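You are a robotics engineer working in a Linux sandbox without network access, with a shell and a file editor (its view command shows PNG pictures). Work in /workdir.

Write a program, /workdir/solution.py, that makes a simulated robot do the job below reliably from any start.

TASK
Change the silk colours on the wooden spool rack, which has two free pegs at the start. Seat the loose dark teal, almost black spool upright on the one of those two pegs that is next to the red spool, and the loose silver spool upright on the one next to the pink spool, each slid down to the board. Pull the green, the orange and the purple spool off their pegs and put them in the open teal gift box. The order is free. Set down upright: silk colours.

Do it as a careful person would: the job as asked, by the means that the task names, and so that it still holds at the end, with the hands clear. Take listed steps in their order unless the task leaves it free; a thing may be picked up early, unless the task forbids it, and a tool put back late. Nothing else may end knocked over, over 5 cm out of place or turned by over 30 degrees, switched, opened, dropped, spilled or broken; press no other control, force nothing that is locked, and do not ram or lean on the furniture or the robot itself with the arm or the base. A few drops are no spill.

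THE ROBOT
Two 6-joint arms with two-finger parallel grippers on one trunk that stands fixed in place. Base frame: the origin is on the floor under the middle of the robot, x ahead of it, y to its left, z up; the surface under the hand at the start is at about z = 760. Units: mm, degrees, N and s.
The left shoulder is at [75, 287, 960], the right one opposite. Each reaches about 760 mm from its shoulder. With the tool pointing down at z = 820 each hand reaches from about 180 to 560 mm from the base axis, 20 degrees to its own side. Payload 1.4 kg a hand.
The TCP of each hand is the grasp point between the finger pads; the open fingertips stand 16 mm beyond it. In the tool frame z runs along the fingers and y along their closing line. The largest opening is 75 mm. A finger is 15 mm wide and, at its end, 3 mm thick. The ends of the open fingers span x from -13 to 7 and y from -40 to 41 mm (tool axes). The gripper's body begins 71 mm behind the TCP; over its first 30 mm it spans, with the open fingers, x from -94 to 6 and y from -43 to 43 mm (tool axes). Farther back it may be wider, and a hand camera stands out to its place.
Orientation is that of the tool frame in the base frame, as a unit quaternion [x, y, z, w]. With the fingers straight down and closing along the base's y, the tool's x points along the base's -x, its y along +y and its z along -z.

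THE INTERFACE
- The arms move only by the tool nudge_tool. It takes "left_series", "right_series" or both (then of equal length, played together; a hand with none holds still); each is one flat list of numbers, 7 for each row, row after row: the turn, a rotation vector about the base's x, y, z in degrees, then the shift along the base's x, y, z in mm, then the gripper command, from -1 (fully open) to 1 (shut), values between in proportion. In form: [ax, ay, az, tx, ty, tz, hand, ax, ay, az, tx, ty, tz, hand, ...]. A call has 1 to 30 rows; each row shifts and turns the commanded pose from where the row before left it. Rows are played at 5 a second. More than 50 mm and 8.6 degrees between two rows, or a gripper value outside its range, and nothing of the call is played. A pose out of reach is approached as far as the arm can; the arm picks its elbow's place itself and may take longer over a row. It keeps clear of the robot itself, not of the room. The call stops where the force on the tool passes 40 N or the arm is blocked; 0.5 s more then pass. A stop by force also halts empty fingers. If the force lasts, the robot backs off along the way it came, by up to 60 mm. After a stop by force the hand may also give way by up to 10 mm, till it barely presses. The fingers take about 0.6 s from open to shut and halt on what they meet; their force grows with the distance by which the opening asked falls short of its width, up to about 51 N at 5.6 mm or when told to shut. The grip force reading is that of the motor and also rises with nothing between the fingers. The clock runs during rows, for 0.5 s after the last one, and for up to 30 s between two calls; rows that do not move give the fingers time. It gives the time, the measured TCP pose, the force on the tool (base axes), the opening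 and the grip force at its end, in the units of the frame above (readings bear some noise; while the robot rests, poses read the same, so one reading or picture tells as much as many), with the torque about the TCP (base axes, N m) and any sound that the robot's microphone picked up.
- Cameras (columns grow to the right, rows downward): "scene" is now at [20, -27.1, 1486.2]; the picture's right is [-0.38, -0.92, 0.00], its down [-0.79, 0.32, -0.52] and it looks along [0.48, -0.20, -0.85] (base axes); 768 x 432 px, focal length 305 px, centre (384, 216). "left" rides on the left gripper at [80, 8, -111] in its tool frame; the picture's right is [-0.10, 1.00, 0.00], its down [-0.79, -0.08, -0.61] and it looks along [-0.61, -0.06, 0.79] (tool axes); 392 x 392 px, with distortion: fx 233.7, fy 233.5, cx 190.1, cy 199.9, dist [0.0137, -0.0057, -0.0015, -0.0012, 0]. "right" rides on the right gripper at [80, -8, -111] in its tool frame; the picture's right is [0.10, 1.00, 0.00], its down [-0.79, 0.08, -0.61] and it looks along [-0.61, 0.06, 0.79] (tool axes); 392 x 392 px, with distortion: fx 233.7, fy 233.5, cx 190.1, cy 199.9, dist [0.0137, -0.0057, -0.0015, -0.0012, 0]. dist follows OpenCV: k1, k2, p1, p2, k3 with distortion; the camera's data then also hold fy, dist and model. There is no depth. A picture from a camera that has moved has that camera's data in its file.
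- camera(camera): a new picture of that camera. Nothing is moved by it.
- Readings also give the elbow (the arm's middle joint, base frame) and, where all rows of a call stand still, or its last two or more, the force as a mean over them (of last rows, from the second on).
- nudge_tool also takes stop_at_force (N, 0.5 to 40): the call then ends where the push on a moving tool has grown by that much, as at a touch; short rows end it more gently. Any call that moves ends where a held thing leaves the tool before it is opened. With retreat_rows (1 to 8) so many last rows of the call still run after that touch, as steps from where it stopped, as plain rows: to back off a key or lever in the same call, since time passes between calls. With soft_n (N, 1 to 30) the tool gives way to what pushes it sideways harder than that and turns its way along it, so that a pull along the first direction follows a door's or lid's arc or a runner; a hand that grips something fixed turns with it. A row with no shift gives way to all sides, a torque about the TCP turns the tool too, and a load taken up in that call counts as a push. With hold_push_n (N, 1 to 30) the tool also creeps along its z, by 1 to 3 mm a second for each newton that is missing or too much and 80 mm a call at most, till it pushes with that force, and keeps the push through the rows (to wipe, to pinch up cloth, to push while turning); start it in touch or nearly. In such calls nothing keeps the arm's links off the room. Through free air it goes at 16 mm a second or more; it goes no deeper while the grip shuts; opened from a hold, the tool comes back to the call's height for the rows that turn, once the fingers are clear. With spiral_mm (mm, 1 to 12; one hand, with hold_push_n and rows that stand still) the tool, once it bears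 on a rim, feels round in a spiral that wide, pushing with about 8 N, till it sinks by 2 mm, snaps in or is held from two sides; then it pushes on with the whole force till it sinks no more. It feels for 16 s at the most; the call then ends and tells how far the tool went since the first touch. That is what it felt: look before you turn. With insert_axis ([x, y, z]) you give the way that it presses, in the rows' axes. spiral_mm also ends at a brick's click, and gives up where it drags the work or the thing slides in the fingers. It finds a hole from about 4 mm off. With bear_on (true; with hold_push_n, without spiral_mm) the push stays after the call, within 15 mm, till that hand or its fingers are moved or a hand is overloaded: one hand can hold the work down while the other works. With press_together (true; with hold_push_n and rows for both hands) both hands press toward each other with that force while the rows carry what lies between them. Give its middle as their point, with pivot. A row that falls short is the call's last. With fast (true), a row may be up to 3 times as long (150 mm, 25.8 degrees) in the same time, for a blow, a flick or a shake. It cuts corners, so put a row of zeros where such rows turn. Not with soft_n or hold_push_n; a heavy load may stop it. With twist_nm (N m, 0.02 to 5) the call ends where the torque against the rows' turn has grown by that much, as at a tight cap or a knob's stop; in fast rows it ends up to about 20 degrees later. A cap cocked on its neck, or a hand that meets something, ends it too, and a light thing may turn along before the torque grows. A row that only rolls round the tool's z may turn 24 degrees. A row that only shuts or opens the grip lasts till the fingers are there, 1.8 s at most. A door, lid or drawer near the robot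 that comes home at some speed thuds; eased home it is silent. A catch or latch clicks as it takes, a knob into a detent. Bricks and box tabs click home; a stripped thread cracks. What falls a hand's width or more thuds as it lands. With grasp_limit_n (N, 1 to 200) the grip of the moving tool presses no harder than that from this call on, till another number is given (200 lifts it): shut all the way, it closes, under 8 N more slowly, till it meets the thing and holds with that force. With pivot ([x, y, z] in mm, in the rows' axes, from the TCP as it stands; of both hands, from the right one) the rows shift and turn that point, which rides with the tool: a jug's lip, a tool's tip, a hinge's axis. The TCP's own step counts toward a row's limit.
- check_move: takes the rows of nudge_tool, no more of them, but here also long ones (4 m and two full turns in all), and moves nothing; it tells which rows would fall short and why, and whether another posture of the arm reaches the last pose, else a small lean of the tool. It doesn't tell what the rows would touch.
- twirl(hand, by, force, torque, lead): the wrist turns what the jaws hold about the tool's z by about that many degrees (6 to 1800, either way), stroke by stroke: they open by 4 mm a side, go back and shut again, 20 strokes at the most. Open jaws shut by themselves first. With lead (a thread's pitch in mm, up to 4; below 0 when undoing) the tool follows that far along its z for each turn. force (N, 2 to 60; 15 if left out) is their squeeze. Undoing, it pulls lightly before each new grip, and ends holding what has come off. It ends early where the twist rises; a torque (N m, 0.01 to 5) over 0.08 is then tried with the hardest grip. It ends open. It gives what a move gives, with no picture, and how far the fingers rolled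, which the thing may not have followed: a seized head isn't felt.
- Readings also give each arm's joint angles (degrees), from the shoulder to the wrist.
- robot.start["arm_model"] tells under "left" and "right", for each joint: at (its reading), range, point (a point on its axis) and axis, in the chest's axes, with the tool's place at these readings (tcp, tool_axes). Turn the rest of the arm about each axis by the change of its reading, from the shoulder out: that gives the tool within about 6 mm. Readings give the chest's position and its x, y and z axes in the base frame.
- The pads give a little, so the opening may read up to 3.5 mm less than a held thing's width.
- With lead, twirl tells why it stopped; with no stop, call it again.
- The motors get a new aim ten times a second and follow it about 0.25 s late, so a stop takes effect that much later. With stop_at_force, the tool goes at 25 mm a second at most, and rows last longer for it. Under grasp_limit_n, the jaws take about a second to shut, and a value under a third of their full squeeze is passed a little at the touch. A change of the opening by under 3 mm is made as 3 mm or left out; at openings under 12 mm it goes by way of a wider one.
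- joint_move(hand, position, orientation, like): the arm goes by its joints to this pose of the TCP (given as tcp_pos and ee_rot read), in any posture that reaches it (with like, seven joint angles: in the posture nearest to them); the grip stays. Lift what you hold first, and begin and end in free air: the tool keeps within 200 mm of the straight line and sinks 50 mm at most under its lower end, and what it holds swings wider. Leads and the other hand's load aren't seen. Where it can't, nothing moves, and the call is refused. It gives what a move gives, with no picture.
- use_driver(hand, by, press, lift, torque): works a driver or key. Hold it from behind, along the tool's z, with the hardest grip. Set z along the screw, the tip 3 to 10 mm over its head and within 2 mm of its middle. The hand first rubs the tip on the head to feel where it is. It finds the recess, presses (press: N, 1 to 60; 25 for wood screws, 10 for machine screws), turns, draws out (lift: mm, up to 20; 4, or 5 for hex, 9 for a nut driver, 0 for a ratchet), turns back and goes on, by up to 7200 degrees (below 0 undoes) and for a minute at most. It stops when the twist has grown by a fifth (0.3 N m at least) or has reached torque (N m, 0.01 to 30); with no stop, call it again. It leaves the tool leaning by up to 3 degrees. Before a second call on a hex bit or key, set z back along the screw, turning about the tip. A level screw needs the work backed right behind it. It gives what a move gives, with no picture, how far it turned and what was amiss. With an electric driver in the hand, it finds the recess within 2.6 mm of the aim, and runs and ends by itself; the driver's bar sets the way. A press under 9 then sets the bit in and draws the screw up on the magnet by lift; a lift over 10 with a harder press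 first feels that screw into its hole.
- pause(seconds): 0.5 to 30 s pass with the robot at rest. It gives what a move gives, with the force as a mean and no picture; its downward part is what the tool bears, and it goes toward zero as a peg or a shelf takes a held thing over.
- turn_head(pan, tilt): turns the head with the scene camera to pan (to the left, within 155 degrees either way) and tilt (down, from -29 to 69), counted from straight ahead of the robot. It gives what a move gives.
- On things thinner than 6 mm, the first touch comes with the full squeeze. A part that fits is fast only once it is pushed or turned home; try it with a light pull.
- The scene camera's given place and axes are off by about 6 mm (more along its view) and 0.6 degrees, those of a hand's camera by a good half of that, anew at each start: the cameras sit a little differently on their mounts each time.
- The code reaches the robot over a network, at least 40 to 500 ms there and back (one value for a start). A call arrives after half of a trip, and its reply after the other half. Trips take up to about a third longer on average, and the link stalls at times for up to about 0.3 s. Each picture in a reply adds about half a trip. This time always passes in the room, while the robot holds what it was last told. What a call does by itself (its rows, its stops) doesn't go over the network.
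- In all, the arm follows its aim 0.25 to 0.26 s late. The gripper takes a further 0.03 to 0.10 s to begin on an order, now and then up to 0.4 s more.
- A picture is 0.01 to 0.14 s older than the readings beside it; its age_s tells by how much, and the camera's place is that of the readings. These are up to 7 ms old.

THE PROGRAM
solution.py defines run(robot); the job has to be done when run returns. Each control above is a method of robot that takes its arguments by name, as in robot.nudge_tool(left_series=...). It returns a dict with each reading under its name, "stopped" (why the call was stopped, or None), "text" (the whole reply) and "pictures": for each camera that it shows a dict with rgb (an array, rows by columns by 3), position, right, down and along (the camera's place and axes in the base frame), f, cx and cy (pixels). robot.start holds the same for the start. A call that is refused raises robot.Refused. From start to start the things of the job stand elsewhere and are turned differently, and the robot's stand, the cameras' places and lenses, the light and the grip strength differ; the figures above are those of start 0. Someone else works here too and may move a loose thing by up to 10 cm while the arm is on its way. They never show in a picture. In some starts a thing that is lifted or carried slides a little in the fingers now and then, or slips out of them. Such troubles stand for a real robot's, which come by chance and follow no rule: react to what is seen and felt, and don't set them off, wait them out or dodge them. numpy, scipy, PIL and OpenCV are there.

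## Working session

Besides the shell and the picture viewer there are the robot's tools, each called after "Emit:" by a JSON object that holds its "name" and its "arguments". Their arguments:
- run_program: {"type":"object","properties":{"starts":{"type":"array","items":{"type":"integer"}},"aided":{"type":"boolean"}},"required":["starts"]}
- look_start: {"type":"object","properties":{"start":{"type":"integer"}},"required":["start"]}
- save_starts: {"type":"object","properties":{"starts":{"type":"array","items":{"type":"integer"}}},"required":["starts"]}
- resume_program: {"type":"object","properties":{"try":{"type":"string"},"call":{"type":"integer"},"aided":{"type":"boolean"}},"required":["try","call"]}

Start 0 reads:
clock: 0.0
left_tcp_pos: [259.6, 82.4, 1024.7]
left_ee_rot: [0.001, 1.0, -0.005, 0.0]
left_contact_force: [0.8, 0.1, -0.3]
left_wrist_torque: [-0.01, -0.01, -0.01]
left_opening: 75.1
left_grasp_force: 0.0
left_joint angles: [41.6, 12.5, 0.0, 80.4, 86.7, 89.5, 41.4]
left_elbow: [117.9, 249.0, 1217.8]
right_tcp_pos: [277.3, -182.6, 1024.0]
right_ee_rot: [-0.002, 1.0, 0.0, -0.005]
right_contact_force: [1.2, 0.4, 0.9]
right_wrist_torque: [0.0, -0.05, 0.02]
right_opening: 75.1
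right_grasp_force: 0.0
right_joint angles: [24.1, 4.3, 0.0, 90.2, 86.1, 89.7, 23.9]
right_elbow: [96.0, -284.0, 1223.0]
chest position: [0.1, -0.3, 960.1]
chest axes: [[1.0, 0.0002, 0.0], [-0.0002, 1.0, 0.0], [0.0, 0.0, 1.0]]
head pan, tilt: [-22.4, 58.6]
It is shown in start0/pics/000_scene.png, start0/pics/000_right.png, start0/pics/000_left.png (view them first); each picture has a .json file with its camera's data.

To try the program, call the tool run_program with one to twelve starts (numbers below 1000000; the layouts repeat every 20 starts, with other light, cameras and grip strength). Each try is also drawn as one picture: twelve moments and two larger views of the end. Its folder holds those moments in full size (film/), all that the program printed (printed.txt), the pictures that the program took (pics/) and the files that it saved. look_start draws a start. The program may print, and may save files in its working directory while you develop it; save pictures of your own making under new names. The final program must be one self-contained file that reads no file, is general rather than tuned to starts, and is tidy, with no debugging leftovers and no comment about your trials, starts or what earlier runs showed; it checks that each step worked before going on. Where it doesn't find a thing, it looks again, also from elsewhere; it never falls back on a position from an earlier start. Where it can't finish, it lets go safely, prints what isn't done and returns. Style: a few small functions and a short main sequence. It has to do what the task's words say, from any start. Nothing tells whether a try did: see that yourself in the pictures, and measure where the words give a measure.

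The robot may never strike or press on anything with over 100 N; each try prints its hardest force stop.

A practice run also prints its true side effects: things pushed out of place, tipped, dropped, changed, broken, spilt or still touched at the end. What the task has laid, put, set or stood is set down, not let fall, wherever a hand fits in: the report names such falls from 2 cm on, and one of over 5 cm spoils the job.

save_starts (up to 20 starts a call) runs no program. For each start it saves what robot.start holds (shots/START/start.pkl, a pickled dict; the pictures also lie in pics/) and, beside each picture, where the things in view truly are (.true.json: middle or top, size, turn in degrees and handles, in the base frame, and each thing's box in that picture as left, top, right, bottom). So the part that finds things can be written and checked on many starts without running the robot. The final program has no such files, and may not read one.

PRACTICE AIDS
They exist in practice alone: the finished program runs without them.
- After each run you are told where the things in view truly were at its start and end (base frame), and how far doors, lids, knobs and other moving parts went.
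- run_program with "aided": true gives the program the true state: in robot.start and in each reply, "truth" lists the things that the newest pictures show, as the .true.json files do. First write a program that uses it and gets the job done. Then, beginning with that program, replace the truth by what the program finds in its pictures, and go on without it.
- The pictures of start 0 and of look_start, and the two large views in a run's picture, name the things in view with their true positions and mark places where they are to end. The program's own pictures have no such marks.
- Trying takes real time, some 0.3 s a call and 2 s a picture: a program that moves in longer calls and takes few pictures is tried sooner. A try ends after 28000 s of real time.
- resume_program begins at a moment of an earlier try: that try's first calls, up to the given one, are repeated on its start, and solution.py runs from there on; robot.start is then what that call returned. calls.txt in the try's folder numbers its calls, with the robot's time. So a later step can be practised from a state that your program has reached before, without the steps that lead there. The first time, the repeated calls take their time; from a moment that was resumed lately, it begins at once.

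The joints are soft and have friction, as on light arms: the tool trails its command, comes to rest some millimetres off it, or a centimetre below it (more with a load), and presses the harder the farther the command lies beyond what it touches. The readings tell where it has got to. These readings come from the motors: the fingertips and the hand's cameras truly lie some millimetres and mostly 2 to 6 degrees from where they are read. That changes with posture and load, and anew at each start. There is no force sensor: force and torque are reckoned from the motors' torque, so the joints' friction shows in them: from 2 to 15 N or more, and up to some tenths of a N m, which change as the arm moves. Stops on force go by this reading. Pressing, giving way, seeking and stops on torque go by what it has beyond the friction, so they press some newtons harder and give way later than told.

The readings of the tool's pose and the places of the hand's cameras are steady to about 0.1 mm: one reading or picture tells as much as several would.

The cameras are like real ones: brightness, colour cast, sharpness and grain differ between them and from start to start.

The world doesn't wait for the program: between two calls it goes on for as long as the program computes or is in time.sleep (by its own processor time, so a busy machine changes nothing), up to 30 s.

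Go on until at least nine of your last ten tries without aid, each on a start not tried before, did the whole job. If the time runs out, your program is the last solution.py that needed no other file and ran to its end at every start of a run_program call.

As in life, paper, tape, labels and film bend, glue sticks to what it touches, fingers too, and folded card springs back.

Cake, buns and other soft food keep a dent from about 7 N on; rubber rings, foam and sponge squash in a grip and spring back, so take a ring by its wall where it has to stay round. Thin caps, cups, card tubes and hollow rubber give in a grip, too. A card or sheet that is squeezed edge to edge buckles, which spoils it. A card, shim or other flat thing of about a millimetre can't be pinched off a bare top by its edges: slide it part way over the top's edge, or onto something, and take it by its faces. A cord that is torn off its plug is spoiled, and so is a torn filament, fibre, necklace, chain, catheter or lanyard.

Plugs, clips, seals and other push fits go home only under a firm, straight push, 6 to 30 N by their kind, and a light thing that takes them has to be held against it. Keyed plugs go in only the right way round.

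```bash
cd /workdir; ls -laR . | head -50; cat start0/pics/*.json; nproc; python3 -c "import sys; print(sys.version)"; pip list 2>/dev/null | head -50
```

```text
.:
total 16
drwxr-xr-x  4 agent agent 4096 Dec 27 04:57 .
drwxr-xr-x 22 root  root  4096 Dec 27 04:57 ..
drwxr-xr-x  2 agent agent 4096 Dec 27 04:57 pics
drwxr-xr-x  3 agent agent 4096 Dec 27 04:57 start0

./pics:
total 8
drwxr-xr-x 2 agent agent 4096 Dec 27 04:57 .
drwxr-xr-x 4 agent agent 4096 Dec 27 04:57 ..

./start0:
total 12
drwxr-xr-x 3 agent agent 4096 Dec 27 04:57 .
drwxr-xr-x 4 agent agent 4096 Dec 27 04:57 ..
drwxr-xr-x 2 agent agent 4096 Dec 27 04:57 pics

./start0/pics:
total 1000
drwxr-xr-x 2 agent agent   4096 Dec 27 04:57 .
drwxr-xr-x 3 agent agent   4096 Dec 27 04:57 ..
-rw-r--r-- 1 agent agent    276 Jan  1  1970 000_left.json
-rw-r--r-- 1 agent agent 229740 Jan  1  1970 000_left.png
-rw-r--r-- 1 agent agent    276 Jan  1  1970 000_right.json
-rw-r--r-- 1 agent agent 251569 Jan  1  1970 000_right.png
-rw-r--r-- 1 agent agent    196 Jan  1  1970 000_scene.json
-rw-r--r-- 1 agent agent 514913 Jan  1  1970 000_scene.png
{"position": [178.8, 91.7, 1135.5], "right": [0.0998, 0.995, -0.0119], "down": [0.7872, -0.0717, 0.6125], "along": [0.6086, -0.0705, -0.7904], "f": 233.7, "cx": 190.1, "cy": 199.9, "fy": 233.5, "dist": [0.0137, -0.0057, -0.0015, -0.0012, 0], "model": "radial", "age_s": 0.123}{"position": [198.2, -189.8, 1136.4], "right": [-0.1011, 0.9949, 0.0004], "down": [0.7937, 0.0805, 0.603], "along": [0.5998, 0.0612, -0.7978], "f": 233.7, "cx": 190.1, "cy": 199.9, "fy": 233.5, "dist": [0.0137, -0.0057, -0.0015, -0.0012, 0], "model": "radial", "age_s": 0.107}{"position": [20.0, -27.1, 1486.2], "right": [-0.3807, -0.9247, 0.0], "down": [-0.7891, 0.3248, -0.5214], "along": [0.4821, -0.1985, -0.8533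], "f": 305.4, "cx": 384.0, "cy": 216.0, "age_s": 0.114}2
3.13.15 (main, Aug  5 2026, 12:25:43) [GCC 15.3.0]
```

View /workdir/start0/pics/000_scene.png

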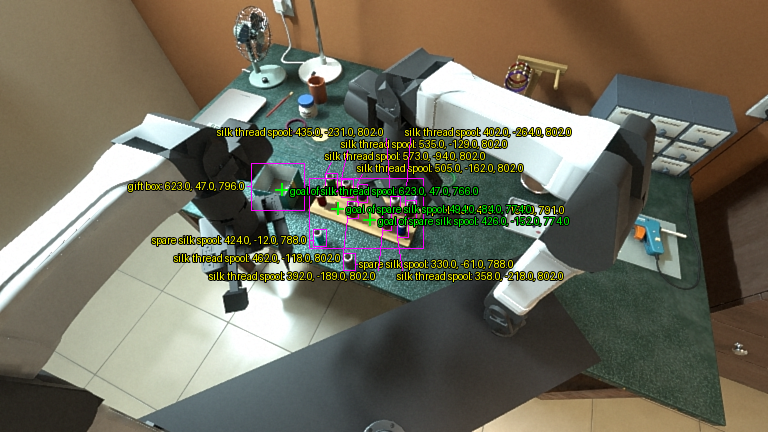

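View /workdir/start0/pics/000_right.png

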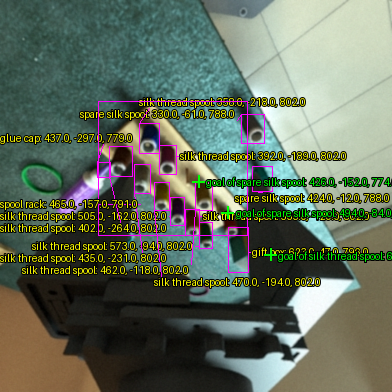

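View /workdir/start0/pics/000_left.png

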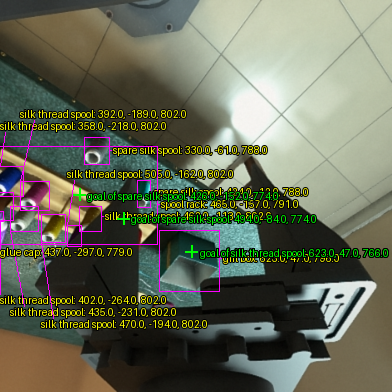

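Emit:
{"name": "save_starts", "arguments": {"starts": [0,1,2,3,4,5,6,7,8,9,10,11,12,13,14,15,16,17,18,19]}}

```text
shots/0: start.pkl, pics/000_scene.true.json, pics/000_right.true.json, pics/000_left.true.json
shots/1: start.pkl, pics/000_scene.true.json, pics/000_right.true.json, pics/000_left.true.json
shots/2: start.pkl, pics/000_scene.true.json, pics/000_right.true.json, pics/000_left.true.json
shots/3: start.pkl, pics/000_scene.true.json, pics/000_right.true.json, pics/000_left.true.json
shots/4: start.pkl, pics/000_scene.true.json, pics/000_right.true.json, pics/000_left.true.json
shots/5: start.pkl, pics/000_scene.true.json, pics/000_right.true.json, pics/000_left.true.json
shots/6: start.pkl, pics/000_scene.true.json, pics/000_right.true.json, pics/000_left.true.json
shots/7: start.pkl, pics/000_scene.true.json, pics/000_right.true.json, pics/000_left.true.json
shots/8: start.pkl, pics/000_scene.true.json, pics/000_right.true.json, pics/000_left.true.json
shots/9: start.pkl, pics/000_scene.true.json, pics/000_right.true.json, pics/000_left.true.json
shots/10: start.pkl, pics/000_scene.true.json, pics/000_right.true.json, pics/000_left.true.json
shots/11: start.pkl, pics/000_scene.true.json, pics/000_right.true.json, pics/000_left.true.json
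shots/12: start.pkl, pics/000_scene.true.json, pics/000_right.true.json, pics/000_left.true.json
shots/13: start.pkl, pics/000_scene.true.json, pics/000_right.true.json, pics/000_left.true.json
shots/14: start.pkl, pics/000_scene.true.json, pics/000_right.true.json, pics/000_left.true.json
shots/15: start.pkl, pics/000_scene.true.json, pics/000_right.true.json, pics/000_left.true.json
shots/16: start.pkl, pics/000_scene.true.json, pics/000_right.true.json, pics/000_left.true.json
shots/17: start.pkl, pics/000_scene.true.json, pics/000_right.true.json, pics/000_left.true.json
shots/18: start.pkl, pics/000_scene.true.json, pics/000_right.true.json, pics/000_left.true.json
shots/19: start.pkl, pics/000_scene.true.json, pics/000_right.true.json, pics/000_left.true.json
```

```bash
cd /workdir; ls -R shots | head -40; python3 -c "
import numpy, scipy, cv2, PIL; print(numpy.__version__, scipy.__version__, cv2.__version__, PIL.__version__)
import matplotlib; print(matplotlib.__version__)"; free -g
```

```text
shots:
0
1
10
11
12
13
14
15
16
17
18
19
2
3
4
5
6
7
8
9

shots/0:
pics
start.pkl

shots/0/pics:
000_left.json
000_left.png
000_left.true.json
000_right.json
000_right.png
000_right.true.json
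000_scene.json
000_scene.png
000_scene.true.json

shots/1:
pics
start.pkl
2.3.5 1.16.1 4.12.0 12.3.0
               total        used        free      shared  buff/cache   available
Mem:               3           0           3           0           0           3
Swap:              0           0           0Traceback (most recent call last):
  File "<string>", line 3, in <module>
    import matplotlib; print(matplotlib.__version__)
    ^^^^^^^^^^^^^^^^^
ModuleNotFoundError: No module named 'matplotlib'
```

```bash
cd /workdir; cat shots/0/pics/000_scene.true.json; echo; python3 -c "
import pickle, numpy as np
s=pickle.load(open('shots/0/start.pkl','rb'))
for k,v in s.items():
    if k=='pictures':
        for c,p in v.items(): print(c,{a:(b if a!='rgb' else b.shape) for a,b in p.items()})
    else: print(k,repr(v))
"
```

```text
{"time_s": 0.0, "things": [{"name": "spare silk spool", "centre": [424.0, -12.0, 788.0], "size": [25.0, 25.0, 57.0], "yaw": -22.0, "tilt": 0, "foot_top_z": [760.0, 817.0], "box": [313, 229, 326, 246]}, {"name": "second front peg", "top": [494.0, -84.0, 774.0], "size": [36.0, 36.0], "yaw": -135.0}, {"name": "spare silk spool", "centre": [330.0, -61.0, 788.0], "size": [26.0, 26.0, 57.0], "yaw": 162.0, "tilt": 0, "foot_top_z": [760.0, 817.0], "box": [343, 253, 355, 270]}, {"name": "fourth front peg", "top": [426.0, -152.0, 774.0], "size": [36.0, 36.0], "yaw": -135.0}, {"name": "silk thread spool", "centre": [505.0, -162.0, 802.0], "size": [25.0, 25.0, 57.0], "yaw": -119.0, "tilt": 0, "foot_top_z": [774.0, 831.0], "box": [357, 184, 367, 202]}, {"name": "gift box", "centre": [623.0, 47.0, 796.0], "size": [98.0, 98.0, 73.0], "yaw": -36.0, "tilt": 0, "foot_top_z": [760.0, 833.0], "box": [251, 163, 304, 210]}, {"name": "silk thread spool", "centre": [573.0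, -94.0, 802.0], "size": [27.0, 27.0, 57.0], "yaw": 147.0, "tilt": 0, "foot_top_z": [774.0, 831.0], "box": [325, 173, 337, 191]}, {"name": "silk thread spool", "centre": [535.0, -129.0, 802.0], "size": [28.0, 28.0, 57.0], "yaw": -166.0, "tilt": 0, "foot_top_z": [774.0, 831.0], "box": [341, 179, 353, 197]}, {"name": "silk thread spool", "centre": [358.0, -218.0, 802.0], "size": [26.0, 26.0, 57.0], "yaw": 100.0, "tilt": 0, "foot_top_z": [774.0, 831.0], "box": [397, 219, 408, 237]}, {"name": "silk thread spool", "centre": [392.0, -189.0, 802.0], "size": [25.0, 25.0, 57.0], "yaw": 53.0, "tilt": 0, "foot_top_z": [774.0, 831.0], "box": [382, 213, 391, 230]}, {"name": "silk thread spool", "centre": [402.0, -264.0, 802.0], "size": [28.0, 28.0, 57.0], "yaw": 22.0, "tilt": 0, "foot_top_z": [774.0, 831.0], "box": [405, 200, 416, 218]}, {"name": "silk thread spool", "centre": [435.0, -231.0, 802.0], "size": [27.0, 27.0, 57.0], "yaw": -25.0, "tilt": 0, "foot_top_z": [774.0, 831.0], "box": [390, 196, 400, 213]}, {"name": "silk thread spool", "centre": [462.0, -118.0, 802.0], "size": [27.0, 27.0, 57.0], "yaw": -41.0, "tilt": 0, "foot_top_z": [774.0, 831.0], "box": [347, 201, 358, 218]}, {"name": "silk thread spool", "centre": [470.0, -194.0, 802.0], "size": [26.0, 26.0, 57.0], "yaw": -72.0, "tilt": 0, "foot_top_z": [774.0, 831.0]}, {"name": "glue cap", "centre": [437.0, -297.0, 779.0], "size": [14.0, 14.0, 30.0], "yaw": 49.0, "tilt": 90, "foot_top_z": [770.0, 788.0]}, {"name": "spool rack", "centre": [465.0, -157.0, 791.0], "size": [300.0, 125.0, 62.0], "yaw": -135.0, "tilt": 0, "foot_top_z": [760.0, 822.0], "box": [309, 178, 423, 248]}]}
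stopped None
text 'clock: 0.0\nleft_tcp_pos: [259.6, 82.4, 1024.7]\nleft_ee_rot: [0.001, 1.0, -0.005, 0.0]\nleft_contact_force: [0.8, 0.1, -0.3]\nleft_wrist_torque: [-0.01, -0.01, -0.01]\nleft_opening: 75.1\nleft_grasp_force: 0.0\nleft_joint angles: [41.6, 12.5, 0.0, 80.4, 86.7, 89.5, 41.4]\nleft_elbow: [117.9, 249.0, 1217.8]\nright_tcp_pos: [277.3, -182.6, 1024.0]\nright_ee_rot: [-0.002, 1.0, 0.0, -0.005]\nright_contact_force: [1.2, 0.4, 0.9]\nright_wrist_torque: [0.0, -0.05, 0.02]\nright_opening: 75.1\nright_grasp_force: 0.0\nright_joint angles: [24.1, 4.3, 0.0, 90.2, 86.1, 89.7, 23.9]\nright_elbow: [96.0, -284.0, 1223.0]\nchest position: [0.1, -0.3, 960.1]\nchest axes: [[1.0, 0.0002, 0.0], [-0.0002, 1.0, 0.0], [0.0, 0.0, 1.0]]\nhead pan, tilt: [-22.4, 58.6]'
clock 0.0
left_tcp_pos [259.6, 82.4, 1024.7]
left_ee_rot [0.001, 1.0, -0.005, 0.0]
left_contact_force [0.8, 0.1, -0.3]
left_wrist_torque [-0.01, -0.01, -0.01]
left_opening 75.1
left_grasp_force 0.0
left_joint angles [41.6, 12.5, 0.0, 80.4, 86.7, 89.5, 41.4]
left_elbow [117.9, 249.0, 1217.8]
right_tcp_pos [277.3, -182.6, 1024.0]
right_ee_rot [-0.002, 1.0, 0.0, -0.005]
right_contact_force [1.2, 0.4, 0.9]
right_wrist_torque [0.0, -0.05, 0.02]
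right_opening 75.1
right_grasp_force 0.0
right_joint angles [24.1, 4.3, 0.0, 90.2, 86.1, 89.7, 23.9]
right_elbow [96.0, -284.0, 1223.0]
chest position [0.1, -0.3, 960.1]
chest axes [[1.0, 0.0002, 0.0], [-0.0002, 1.0, 0.0], [0.0, 0.0, 1.0]]
head pan, tilt [-22.4, 58.6]
scene {'position': array([  20. ,  -27.1, 1486.2]), 'right': array([-0.3807, -0.9247,  0.    ]), 'down': array([-0.7891,  0.3248, -0.5214]), 'along': array([ 0.4821, -0.1985, -0.8533]), 'f': 305.4, 'cx': 384.0, 'cy': 216.0, 'age_s': 0.114, 'rgb': (432, 768, 3)}
right {'position': array([ 198.2, -189.8, 1136.4]), 'right': array([-1.011e-01,  9.949e-01,  4.000e-04]), 'down': array([0.7937, 0.0805, 0.603 ]), 'along': array([ 0.5998,  0.0612, -0.7978]), 'f': 233.7, 'cx': 190.1, 'cy': 199.9, 'fy': 233.5, 'dist': array([ 0.0137, -0.0057, -0.0015, -0.0012,  0.    ]), 'model': 'radial', 'age_s': 0.107, 'rgb': (392, 392, 3)}
left {'position': array([ 178.8,   91.7, 1135.5]), 'right': array([ 0.0998,  0.995 , -0.0119]), 'down': array([ 0.7872, -0.0717,  0.6125]), 'along': array([ 0.6086, -0.0705, -0.7904]), 'f': 233.7, 'cx': 190.1, 'cy': 199.9, 'fy': 233.5, 'dist': array([ 0.0137, -0.0057, -0.0015, -0.0012,  0.    ]), 'model': 'radial', 'age_s': 0.123, 'rgb': (392, 392, 3)}
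arm_model {'left': {'at': [41.56, 12.5, 0.0, 80.44, 86.66, 89.54, 41.42], 'range': [[-148.0, 173.0], [-88.0, 118.0], [0.0, 0.0], [2.0, 175.0], [-88.0, 88.0], [2.0, 178.0], [-118.0, 118.0]], 'point': [[60.0, 300.0, -40.9], [74.9, 286.7, 0.0], [74.9, 286.7, 0.0], [117.7, 248.8, 257.7], [303.1, 84.4, 305.1], [333.0, 57.9, 231.4], [303.5, 83.7, 195.8]], 'axis': [[0.0, 0.0, -1.0], [0.6635, 0.7482, 0.0], [0.0, 0.0, 0.0], [0.6635, 0.7482, 0.0], [0.6635, 0.7482, 0.0], [0.7482, -0.6634, 0.0071], [0.0, 0.0107, 0.9999]], 'slides': [False, False, False, False, False, False, False], 'tcp': [259.5, 82.4, 64.8], 'tool_axes': [[-1.0, 0.0025, 0.0], [0.0025, 0.9999, -0.0107], [0.0, -0.0107, -0.9999]]}, 'right': {'at': [24.07, 4.32, 0.0, 90.19, 86.06, 89.73, 23.88], 'range': [[-148.0, 173.0], [-88.0, 118.0], [0.0, 0.0], [2.0, 175.0], [-88.0, 88.0], [2.0, 178.0], [-118.0, 118.0]], 'point': [[60.0, -300.0, -40.9], [78.3, -291.8, 0.0], [78.3, -291.8, 0.0], [96.4, -283.7, 263.3], [323.7, -182.2, 303.8], [359.1, -166.4, 229.4], [322.7, -182.5, 194.5]], 'axis': [[0.0, 0.0, 1.0], [-0.4078, 0.9131, 0.0], [0.0, 0.0, 0.0], [-0.4078, 0.9131, 0.0], [-0.4078, 0.9131, 0.0], [-0.913, -0.4078, 0.01], [-0.0111, 0.0003, -0.9999]], 'slides': [False, False, False, False, False, False, False], 'tcp': [277.2, -182.6, 64.0], 'tool_axes': [[-0.9999, -0.0032, 0.0111], [-0.0032, 1.0, 0.0003], [-0.0111, 0.0003, -0.9999]]}}
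```

```bash
cd /workdir; mkdir -p v; python3 -c "
import cv2, numpy as np
for g in range(0,20,4):
    ims=[cv2.imread(f'shots/{i}/pics/000_scene.png') for i in range(g,g+4)]
    cv2.imwrite(f'v/m{g}.png',np.vstack([np.hstack(ims[:2]),np.hstack(ims[2:])]))
"
```

```text
(no output)
```

View /workdir/v/m0.png

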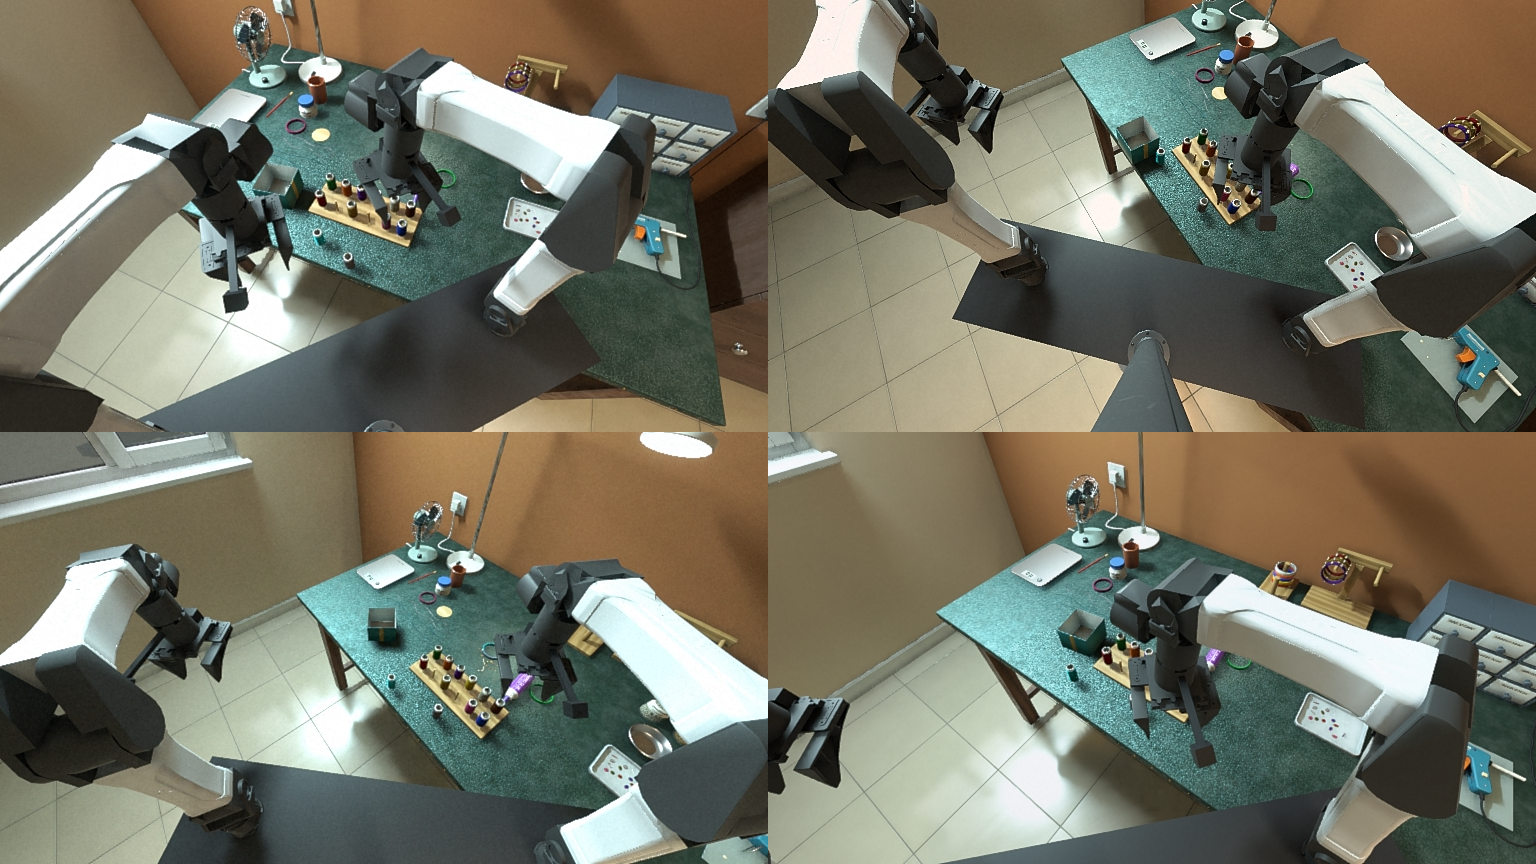

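```bash
cd /workdir; cat > tab.py <<'E'
import json, pickle, numpy as np
for i in range(20):
    th={}
    for c in ['scene','right','left']:
        for t in json.load(open(f'shots/{i}/pics/000_{c}.true.json'))['things']:
            th[(t['name'],tuple(t.get('centre',t.get('top'))))]=t
    s=pickle.load(open(f'shots/{i}/start.pkl','rb'))
    rack=[t for t in th.values() if t['name']=='spool rack'][0]
    c=np.array(rack['centre'][:2]); a=np.radians(rack['yaw']); R=np.array([[np.cos(a),np.sin(a)],[-np.sin(a),np.cos(a)]])
    print(i,'rack',rack['centre'],rack['yaw'],rack['size'],'L',s['left_tcp_pos'],'R',s['right_tcp_pos'],'head',s['head pan, tilt'], 'f',s['pictures']['scene']['f'],s['pictures']['right']['f'])
    out=[]
    for t in th.values():
        p=np.array(t.get('centre',t.get('top')))
        if t['name'] in('spool rack',): continue
        if t['name']=='silk thread spool': out.append(tuple(np.round(R@(p[:2]-c)).astype(int).tolist())); continue
        print('    ',t['name'],p,'rel',np.round(R@(p[:2]-c)),t['yaw'],t['size'] if 'peg' not in t['name'] else '')
    if i<4: print('    ',sorted(out,key=lambda p:(p[1]>0,p[0])))
E
python3 tab.py
```

```text
0 rack [465.0, -157.0, 791.0] -135.0 [300.0, 125.0, 62.0] L [259.6, 82.4, 1024.7] R [277.3, -182.6, 1024.0] head [-22.4, 58.6] f 305.4 233.7
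     spare silk spool [424. -12. 788.] rel [ -74. -132.] -22.0 [25.0, 25.0, 57.0]
     second front peg [494. -84. 774.] rel [-72. -31.] -135.0 
     spare silk spool [330. -61. 788.] rel [  28. -163.] 162.0 [26.0, 26.0, 57.0]
     fourth front peg [ 426. -152.  774.] rel [ 24. -31.] -135.0 
     gift box [623.  47. 796.] rel [-256.  -33.] -36.0 [98.0, 98.0, 73.0]
     glue cap [ 437. -297.  779.] rel [119.  79.] 49.0 [14.0, 14.0, 30.0]
     [(-25, -30), (74, -29), (119, -33), (-121, 32), (-69, 30), (-25, 32), (23, 30), (74, 31), (120, 31)]
1 rack [465.0, -86.0, 791.0] -135.0 [300.0, 125.0, 62.0] L [264.6, 458.4, 1021.8] R [253.7, -103.3, 1024.3] head [12.9, 67.8] f 266.4 233.7
     spare silk spool [482.  89. 788.] rel [-136. -112.] -95.0 [25.0, 25.0, 57.0]
     second front peg [494. -13. 774.] rel [-72. -31.] -135.0 
     spare silk spool [349. -62. 788.] rel [ 65. -99.] 18.0 [26.0, 26.0, 57.0]
     fourth front peg [426. -81. 774.] rel [ 24. -31.] -135.0 
     gift box [520. 171. 796.] rel [-221. -143.] -46.0 [98.0, 98.0, 73.0]
     [(-120, -29), (-25, -29), (74, -29), (119, -33), (-120, 33), (-69, 30), (-25, 32), (23, 30), (74, 32), (120, 31)]
2 rack [465.0, -157.0, 791.0] -135.0 [300.0, 125.0, 62.0] L [281.1, 435.9, 1021.7] R [319.0, -231.4, 1023.8] head [7.3, 52.1] f 262.6 233.7
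     spare silk spool [454.  44. 788.] rel [-134. -150.] 43.0 [25.0, 25.0, 57.0]
     second front peg [494. -84. 774.] rel [-72. -31.] -135.0 
     spare silk spool [371. -97. 788.] rel [  24. -109.] -128.0 [26.0, 26.0, 57.0]
     fourth front peg [ 426. -152.  774.] rel [ 24. -31.] -135.0 
     gift box [682. 104. 796.] rel [-338.  -31.] -84.0 [98.0, 98.0, 73.0]
     glue cap [ 437. -297.  779.] rel [119.  79.] 49.0 [14.0, 14.0, 30.0]
     [(-25, -30), (74, -29), (119, -33), (-121, 32), (-69, 30), (-25, 32), (23, 30), (74, 31), (120, 31)]
3 rack [535.0, -86.0, 791.0] -135.0 [300.0, 125.0, 62.0] L [263.3, 457.8, 1022.6] R [257.1, -88.4, 1024.3] head [-9.9, 49.6] f 326.5 233.7
     spare silk spool [570. 117. 788.] rel [-168. -119.] 120.0 [25.0, 25.0, 57.0]
     second front peg [564. -13. 774.] rel [-72. -31.] -135.0 
     spare silk spool [453. -35. 788.] rel [ 22. -94.] -134.0 [26.0, 26.0, 57.0]
     fourth front peg [497. -81. 774.] rel [ 23. -30.] -135.0 
     gift box [707.  84. 796.] rel [-242.    1.] -125.0 [98.0, 98.0, 73.0]
     [(-120, -28), (-25, -28), (74, -29), (119, -33), (-121, 33), (-70, 30), (-25, 32), (23, 31), (74, 32), (120, 32)]
4 rack [535.0, -86.0, 791.0] -135.0 [300.0, 125.0, 62.0] L [249.7, 109.2, 1024.5] R [249.6, -112.7, 1024.1] head [9.1, 56.9] f 302.7 233.7
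     spare silk spool [545.  55. 788.] rel [-107.  -93.] 69.0 [25.0, 25.0, 57.0]
     second front peg [564. -13. 774.] rel [-72. -31.] -135.0 
     spare silk spool [407. -37. 788.] rel [  56. -125.] -125.0 [26.0, 26.0, 57.0]
     fourth front peg [497. -81. 774.] rel [ 23. -30.] -135.0 
     gift box [643. 132. 796.] rel [-231.  -78.] 10.0 [98.0, 98.0, 73.0]
     glue cap [ 508. -226.  779.] rel [118.  80.] 49.0 [14.0, 14.0, 30.0]
5 rack [465.0, -157.0, 791.0] -135.0 [300.0, 125.0, 62.0] L [305.3, 298.8, 1023.0] R [289.7, -162.3, 1023.9] head [-23.6, 56.2] f 298.1 233.7
     spare silk spool [471. -23. 788.] rel [-99. -91.] 54.0 [25.0, 25.0, 57.0]
     second front peg [494. -84. 774.] rel [-72. -31.] -135.0 
     spare silk spool [374. -88. 788.] rel [  16. -113.] -66.0 [26.0, 26.0, 57.0]
     fourth front peg [ 426. -152.  774.] rel [ 24. -31.] -135.0 
     gift box [562. 115. 796.] rel [-261. -124.] 132.0 [98.0, 98.0, 73.0]
     glue cap [ 437. -297.  779.] rel [119.  79.] 49.0 [14.0, 14.0, 30.0]
6 rack [500.0, -122.0, 791.0] -135.0 [300.0, 125.0, 62.0] L [265.0, 70.0, 1023.9] R [296.3, -160.0, 1027.3] head [8.6, 53.2] f 344.7 233.7
     spare silk spool [460. -16. 788.] rel [ -47. -103.] -168.0 [25.0, 25.0, 57.0]
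     second front peg [529. -49. 774.] rel [-72. -31.] -135.0 
     spare silk spool [373. -77. 788.] rel [  58. -122.] 162.0 [26.0, 26.0, 57.0]
     fourth front peg [ 461. -117.  774.] rel [ 24. -31.] -135.0 
     gift box [597. 156. 796.] rel [-265. -128.] 120.0 [98.0, 98.0, 73.0]
     glue cap [ 473. -262.  779.] rel [118.  80.] 49.0 [14.0, 14.0, 30.0]
7 rack [535.0, -157.0, 791.0] -135.0 [300.0, 125.0, 62.0] L [279.4, 438.9, 1021.9] R [300.5, -145.7, 1024.0] head [2.6, 57.3] f 348.0 233.7
     spare silk spool [497.  57. 788.] rel [-124. -178.] -129.0 [25.0, 25.0, 57.0]
     second front peg [564. -84. 774.] rel [-72. -31.] -135.0 
     spare silk spool [ 438. -110.  788.] rel [  35. -102.] -18.0 [26.0, 26.0, 57.0]
     fourth front peg [ 497. -152.  774.] rel [ 23. -30.] -135.0 
     gift box [681.  93. 796.] rel [-280.  -74.] 162.0 [98.0, 98.0, 73.0]
8 rack [465.0, -86.0, 791.0] -135.0 [300.0, 125.0, 62.0] L [301.3, 146.0, 1024.2] R [258.3, -86.6, 1024.0] head [-9.6, 58.3] f 339.4 233.7
     spare silk spool [406.  58. 788.] rel [ -60. -144.] -72.0 [25.0, 25.0, 57.0]
     second front peg [494. -13. 774.] rel [-72. -31.] -135.0 
     spare silk spool [336.  -1. 788.] rel [  31. -151.] -118.0 [26.0, 26.0, 57.0]
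     fourth front peg [426. -81. 774.] rel [ 24. -31.] -135.0 
     gift box [627. 175. 796.] rel [-299.  -70.] 145.0 [98.0, 98.0, 73.0]
     glue cap [ 437. -226.  779.] rel [119.  79.] 49.0 [14.0, 14.0, 30.0]
9 rack [571.0, -122.0, 791.0] -135.0 [300.0, 125.0, 62.0] L [266.6, 61.0, 1023.5] R [301.1, -145.5, 1024.2] head [13.9, 51.0] f 351.5 233.7
     spare silk spool [579.  18. 788.] rel [-105.  -93.] 140.0 [25.0, 25.0, 57.0]
     second front peg [600. -49. 774.] rel [-72. -31.] -135.0 
     spare silk spool [458. -60. 788.] rel [  36. -124.] 7.0 [26.0, 26.0, 57.0]
     fourth front peg [ 532. -117.  774.] rel [ 24. -31.] -135.0 
     gift box [655. 144. 796.] rel [-247. -129.] -63.0 [98.0, 98.0, 73.0]
10 rack [535.0, -157.0, 791.0] -135.0 [300.0, 125.0, 62.0] L [283.1, 432.9, 1023.5] R [279.7, -181.0, 1024.3] head [7.6, 46.4] f 343.2 233.7
     spare silk spool [552.  38. 788.] rel [-150. -126.] 14.0 [25.0, 25.0, 57.0]
     second front peg [564. -84. 774.] rel [-72. -31.] -135.0 
     spare silk spool [ 412. -106.  788.] rel [  51. -123.] 64.0 [26.0, 26.0, 57.0]
     fourth front peg [ 497. -152.  774.] rel [ 23. -30.] -135.0 
     gift box [716.  52. 796.] rel [-276.  -20.] 134.0 [98.0, 98.0, 73.0]
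     glue cap [ 508. -297.  779.] rel [118.  80.] 49.0 [14.0, 14.0, 30.0]
11 rack [465.0, -157.0, 791.0] -135.0 [300.0, 125.0, 62.0] L [306.3, 298.4, 1023.8] R [305.0, -247.5, 1023.9] head [-14.1, 65.1] f 257.6 233.7
     spare silk spool [408.  -6. 788.] rel [ -66. -147.] 166.0 [25.0, 25.0, 57.0]
     second front peg [494. -84. 774.] rel [-72. -31.] -135.0 
     spare silk spool [ 336. -149.  788.] rel [ 86. -97.] -105.0 [26.0, 26.0, 57.0]
     fourth front peg [ 426. -152.  774.] rel [ 24. -31.] -135.0 
     gift box [564.  65. 796.] rel [-227.  -87.] -140.0 [98.0, 98.0, 73.0]
     glue cap [ 437. -297.  779.] rel [119.  79.] 49.0 [14.0, 14.0, 30.0]
12 rack [571.0, -122.0, 791.0] -135.0 [300.0, 125.0, 62.0] L [310.6, 300.0, 1024.3] R [300.6, -142.7, 1024.2] head [-14.2, 54.8] f 284.1 233.7
     spare silk spool [532.  64. 788.] rel [-104. -159.] 7.0 [25.0, 25.0, 57.0]
     second front peg [600. -49. 774.] rel [-72. -31.] -135.0 
     spare silk spool [ 419. -112.  788.] rel [ 100. -115.] 149.0 [26.0, 26.0, 57.0]
     fourth front peg [ 532. -117.  774.] rel [ 24. -31.] -135.0 
     gift box [742.  27. 796.] rel [-226.   16.] -40.0 [98.0, 98.0, 73.0]
13 rack [535.0, -86.0, 791.0] -135.0 [300.0, 125.0, 62.0] L [265.1, 457.1, 1022.2] R [258.0, -95.3, 1024.7] head [-9.0, 63.0] f 258.5 233.7
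     spare silk spool [470.  74. 788.] rel [ -67. -159.] -152.0 [25.0, 25.0, 57.0]
     second front peg [564. -14. 774.] rel [-71. -30.] -135.0 
     spare silk spool [383. -71. 788.] rel [  97. -118.] -66.0 [26.0, 26.0, 57.0]
     fourth front peg [497. -81. 774.] rel [ 23. -30.] -135.0 
     gift box [603. 169. 796.] rel [-228. -132.] -124.0 [98.0, 98.0, 73.0]
14 rack [500.0, -51.0, 791.0] -135.0 [300.0, 125.0, 62.0] L [255.3, 468.3, 1020.7] R [259.6, -86.7, 1024.1] head [23.7, 64.9] f 266.7 233.7
     spare silk spool [443. 103. 788.] rel [ -69. -149.] -47.0 [25.0, 25.0, 57.0]
     second front peg [529.  22. 774.] rel [-72. -31.] -135.0 
     spare silk spool [345. -23. 788.] rel [  90. -129.] 71.0 [26.0, 26.0, 57.0]
     fourth front peg [461. -46. 774.] rel [ 24. -31.] -135.0 
     gift box [655. 163. 796.] rel [-261.  -42.] -97.0 [98.0, 98.0, 73.0]
     glue cap [ 473. -191.  779.] rel [118.  80.] 49.0 [14.0, 14.0, 30.0]
15 rack [465.0, -86.0, 791.0] -135.0 [300.0, 125.0, 62.0] L [298.0, 147.9, 1024.6] R [255.6, -99.0, 1024.3] head [5.7, 62.8] f 266.7 233.7
     spare silk spool [444.  74. 788.] rel [ -98. -128.] 7.0 [25.0, 25.0, 57.0]
     second front peg [494. -13. 774.] rel [-72. -31.] -135.0 
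     spare silk spool [313.  12. 788.] rel [  38. -177.] 37.0 [26.0, 26.0, 57.0]
     fourth front peg [426. -81. 774.] rel [ 24. -31.] -135.0 
     gift box [640. 127. 796.] rel [-274.  -27.] 39.0 [98.0, 98.0, 73.0]
     glue cap [ 437. -226.  779.] rel [119.  79.] 49.0 [14.0, 14.0, 30.0]
16 rack [500.0, -122.0, 791.0] -135.0 [300.0, 125.0, 62.0] L [252.4, 105.1, 1023.7] R [288.5, -165.6, 1024.2] head [19.1, 57.1] f 333.7 233.7
     spare silk spool [515.  46. 788.] rel [-129. -108.] 63.0 [25.0, 25.0, 57.0]
     second front peg [529. -49. 774.] rel [-72. -31.] -135.0 
     spare silk spool [355. -58. 788.] rel [  57. -148.] -60.0 [26.0, 26.0, 57.0]
     fourth front peg [ 461. -117.  774.] rel [ 24. -31.] -135.0 
     gift box [638. 141. 796.] rel [-284.  -88.] 9.0 [98.0, 98.0, 73.0]
     glue cap [ 473. -262.  779.] rel [118.  80.] 49.0 [14.0, 14.0, 30.0]
17 rack [500.0, -122.0, 791.0] -135.0 [300.0, 125.0, 62.0] L [272.2, 448.2, 1023.0] R [299.2, -149.4, 1024.3] head [-4.6, 55.8] f 349.1 233.7
     spare silk spool [518.  54. 788.] rel [-137. -112.] 72.0 [25.0, 25.0, 57.0]
     second front peg [529. -49. 774.] rel [-72. -31.] -135.0 
     spare silk spool [344. -33. 788.] rel [  47. -173.] 17.0 [26.0, 26.0, 57.0]
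     fourth front peg [ 461. -117.  774.] rel [ 24. -31.] -135.0 
     gift box [651. 152. 796.] rel [-301.  -87.] 149.0 [98.0, 98.0, 73.0]
     glue cap [ 473. -262.  779.] rel [118.  80.] 49.0 [14.0, 14.0, 30.0]
18 rack [535.0, -86.0, 791.0] -135.0 [300.0, 125.0, 62.0] L [250.4, 110.4, 1023.8] R [254.0, -101.6, 1024.4] head [-1.4, 56.9] f 260.6 233.7
     spare silk spool [555. 125. 788.] rel [-163. -135.] 125.0 [25.0, 25.0, 57.0]
     second front peg [564. -14. 774.] rel [-71. -30.] -135.0 
     spare silk spool [400. -79. 788.] rel [  91. -100.] 133.0 [26.0, 26.0, 57.0]
     fourth front peg [497. -81. 774.] rel [ 23. -30.] -135.0 
     gift box [634. 199. 796.] rel [-272. -132.] -95.0 [98.0, 98.0, 73.0]
     glue cap [ 508. -226.  779.] rel [118.  80.] 49.0 [14.0, 14.0, 30.0]
19 rack [500.0, -122.0, 791.0] -135.0 [300.0, 125.0, 62.0] L [303.3, 300.0, 1021.8] R [250.7, -109.9, 1024.0] head [5.0, 60.5] f 311.8 233.7
     spare silk spool [465. -23. 788.] rel [-45. -95.] 91.0 [25.0, 25.0, 57.0]
     second front peg [529. -49. 774.] rel [-72. -31.] -135.0 
     spare silk spool [365. -28. 788.] rel [  29. -162.] 149.0 [26.0, 26.0, 57.0]
     fourth front peg [ 461. -117.  774.] rel [ 24. -31.] -135.0 
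     gift box [718.  91. 796.] rel [-305.    4.] -110.0 [98.0, 98.0, 73.0]
```

```bash
cd /workdir; python3 -c "
import cv2, numpy as np, json
out=[]
for i in range(20):
    im=cv2.imread(f'shots/{i}/pics/000_scene.png')
    th=json.load(open(f'shots/{i}/pics/000_scene.true.json'))['things']
    b=[t['box'] for t in th if t['name']=='spool rack' and 'box' in t]
    b=b[0] if b else [384,216,384,216]
    cx,cy=(b[0]+b[2])//2-15,(b[1]+b[3])//2-5
    c=cv2.getRectSubPix(im,(190,130),(cx,cy))
    c=cv2.resize(c,None,fx=2,fy=2,interpolation=cv2.INTER_CUBIC)
    cv2.putText(c,str(i),(5,20),0,0.7,(0,255,255),2)
    out.append(c)
cv2.imwrite('v/a.png',np.vstack([np.hstack(out[k:k+4]) for k in range(0,20,4)]))
"
```

```text
(no output)
```

View /workdir/v/a.png

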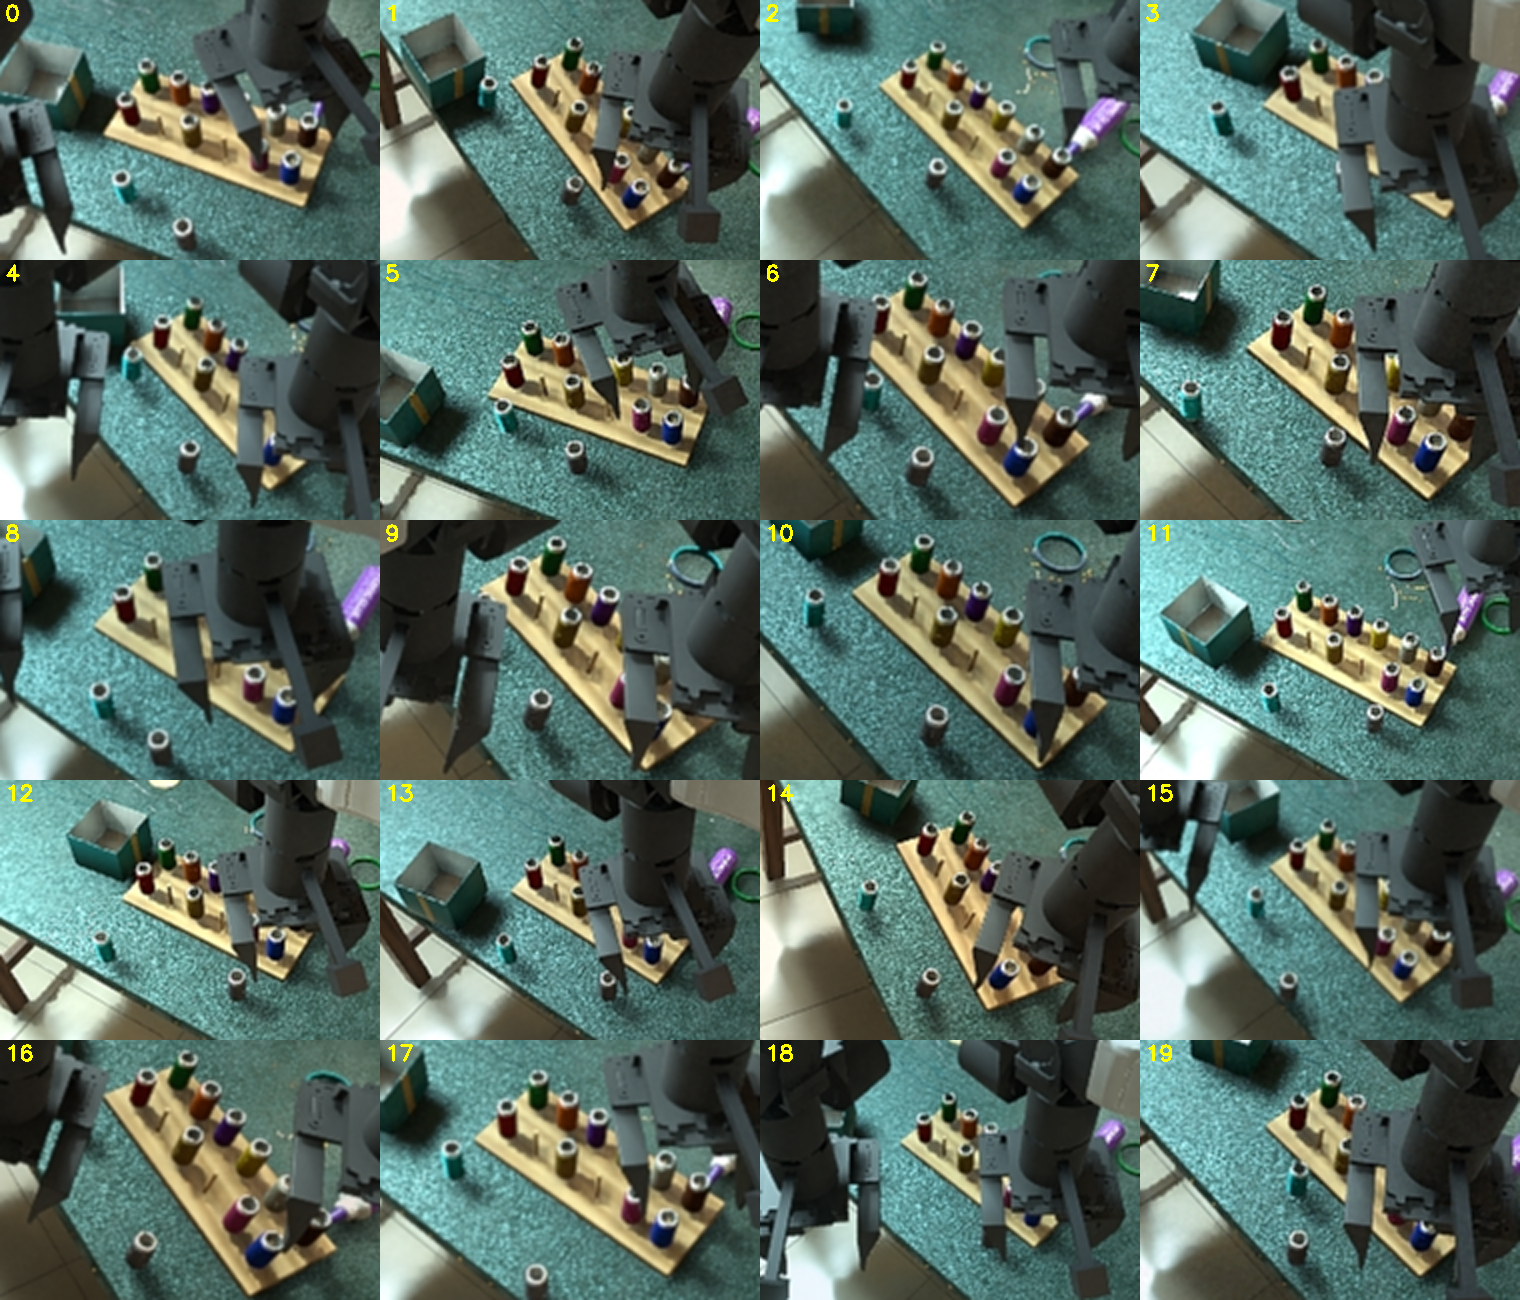

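```bash
cd /workdir; python3 -c "
import cv2, numpy as np
ims=[cv2.imread(f'shots/{i}/pics/000_{c}.png') for i,c in [(0,'right'),(3,'right'),(8,'left'),(9,'left'),(10,'right'),(12,'right'),(14,'right'),(16,'left')]]
cv2.imwrite('v/a.png',np.vstack([np.hstack(ims[:4]),np.hstack(ims[4:])]))
"
```

```text
(no output)
```

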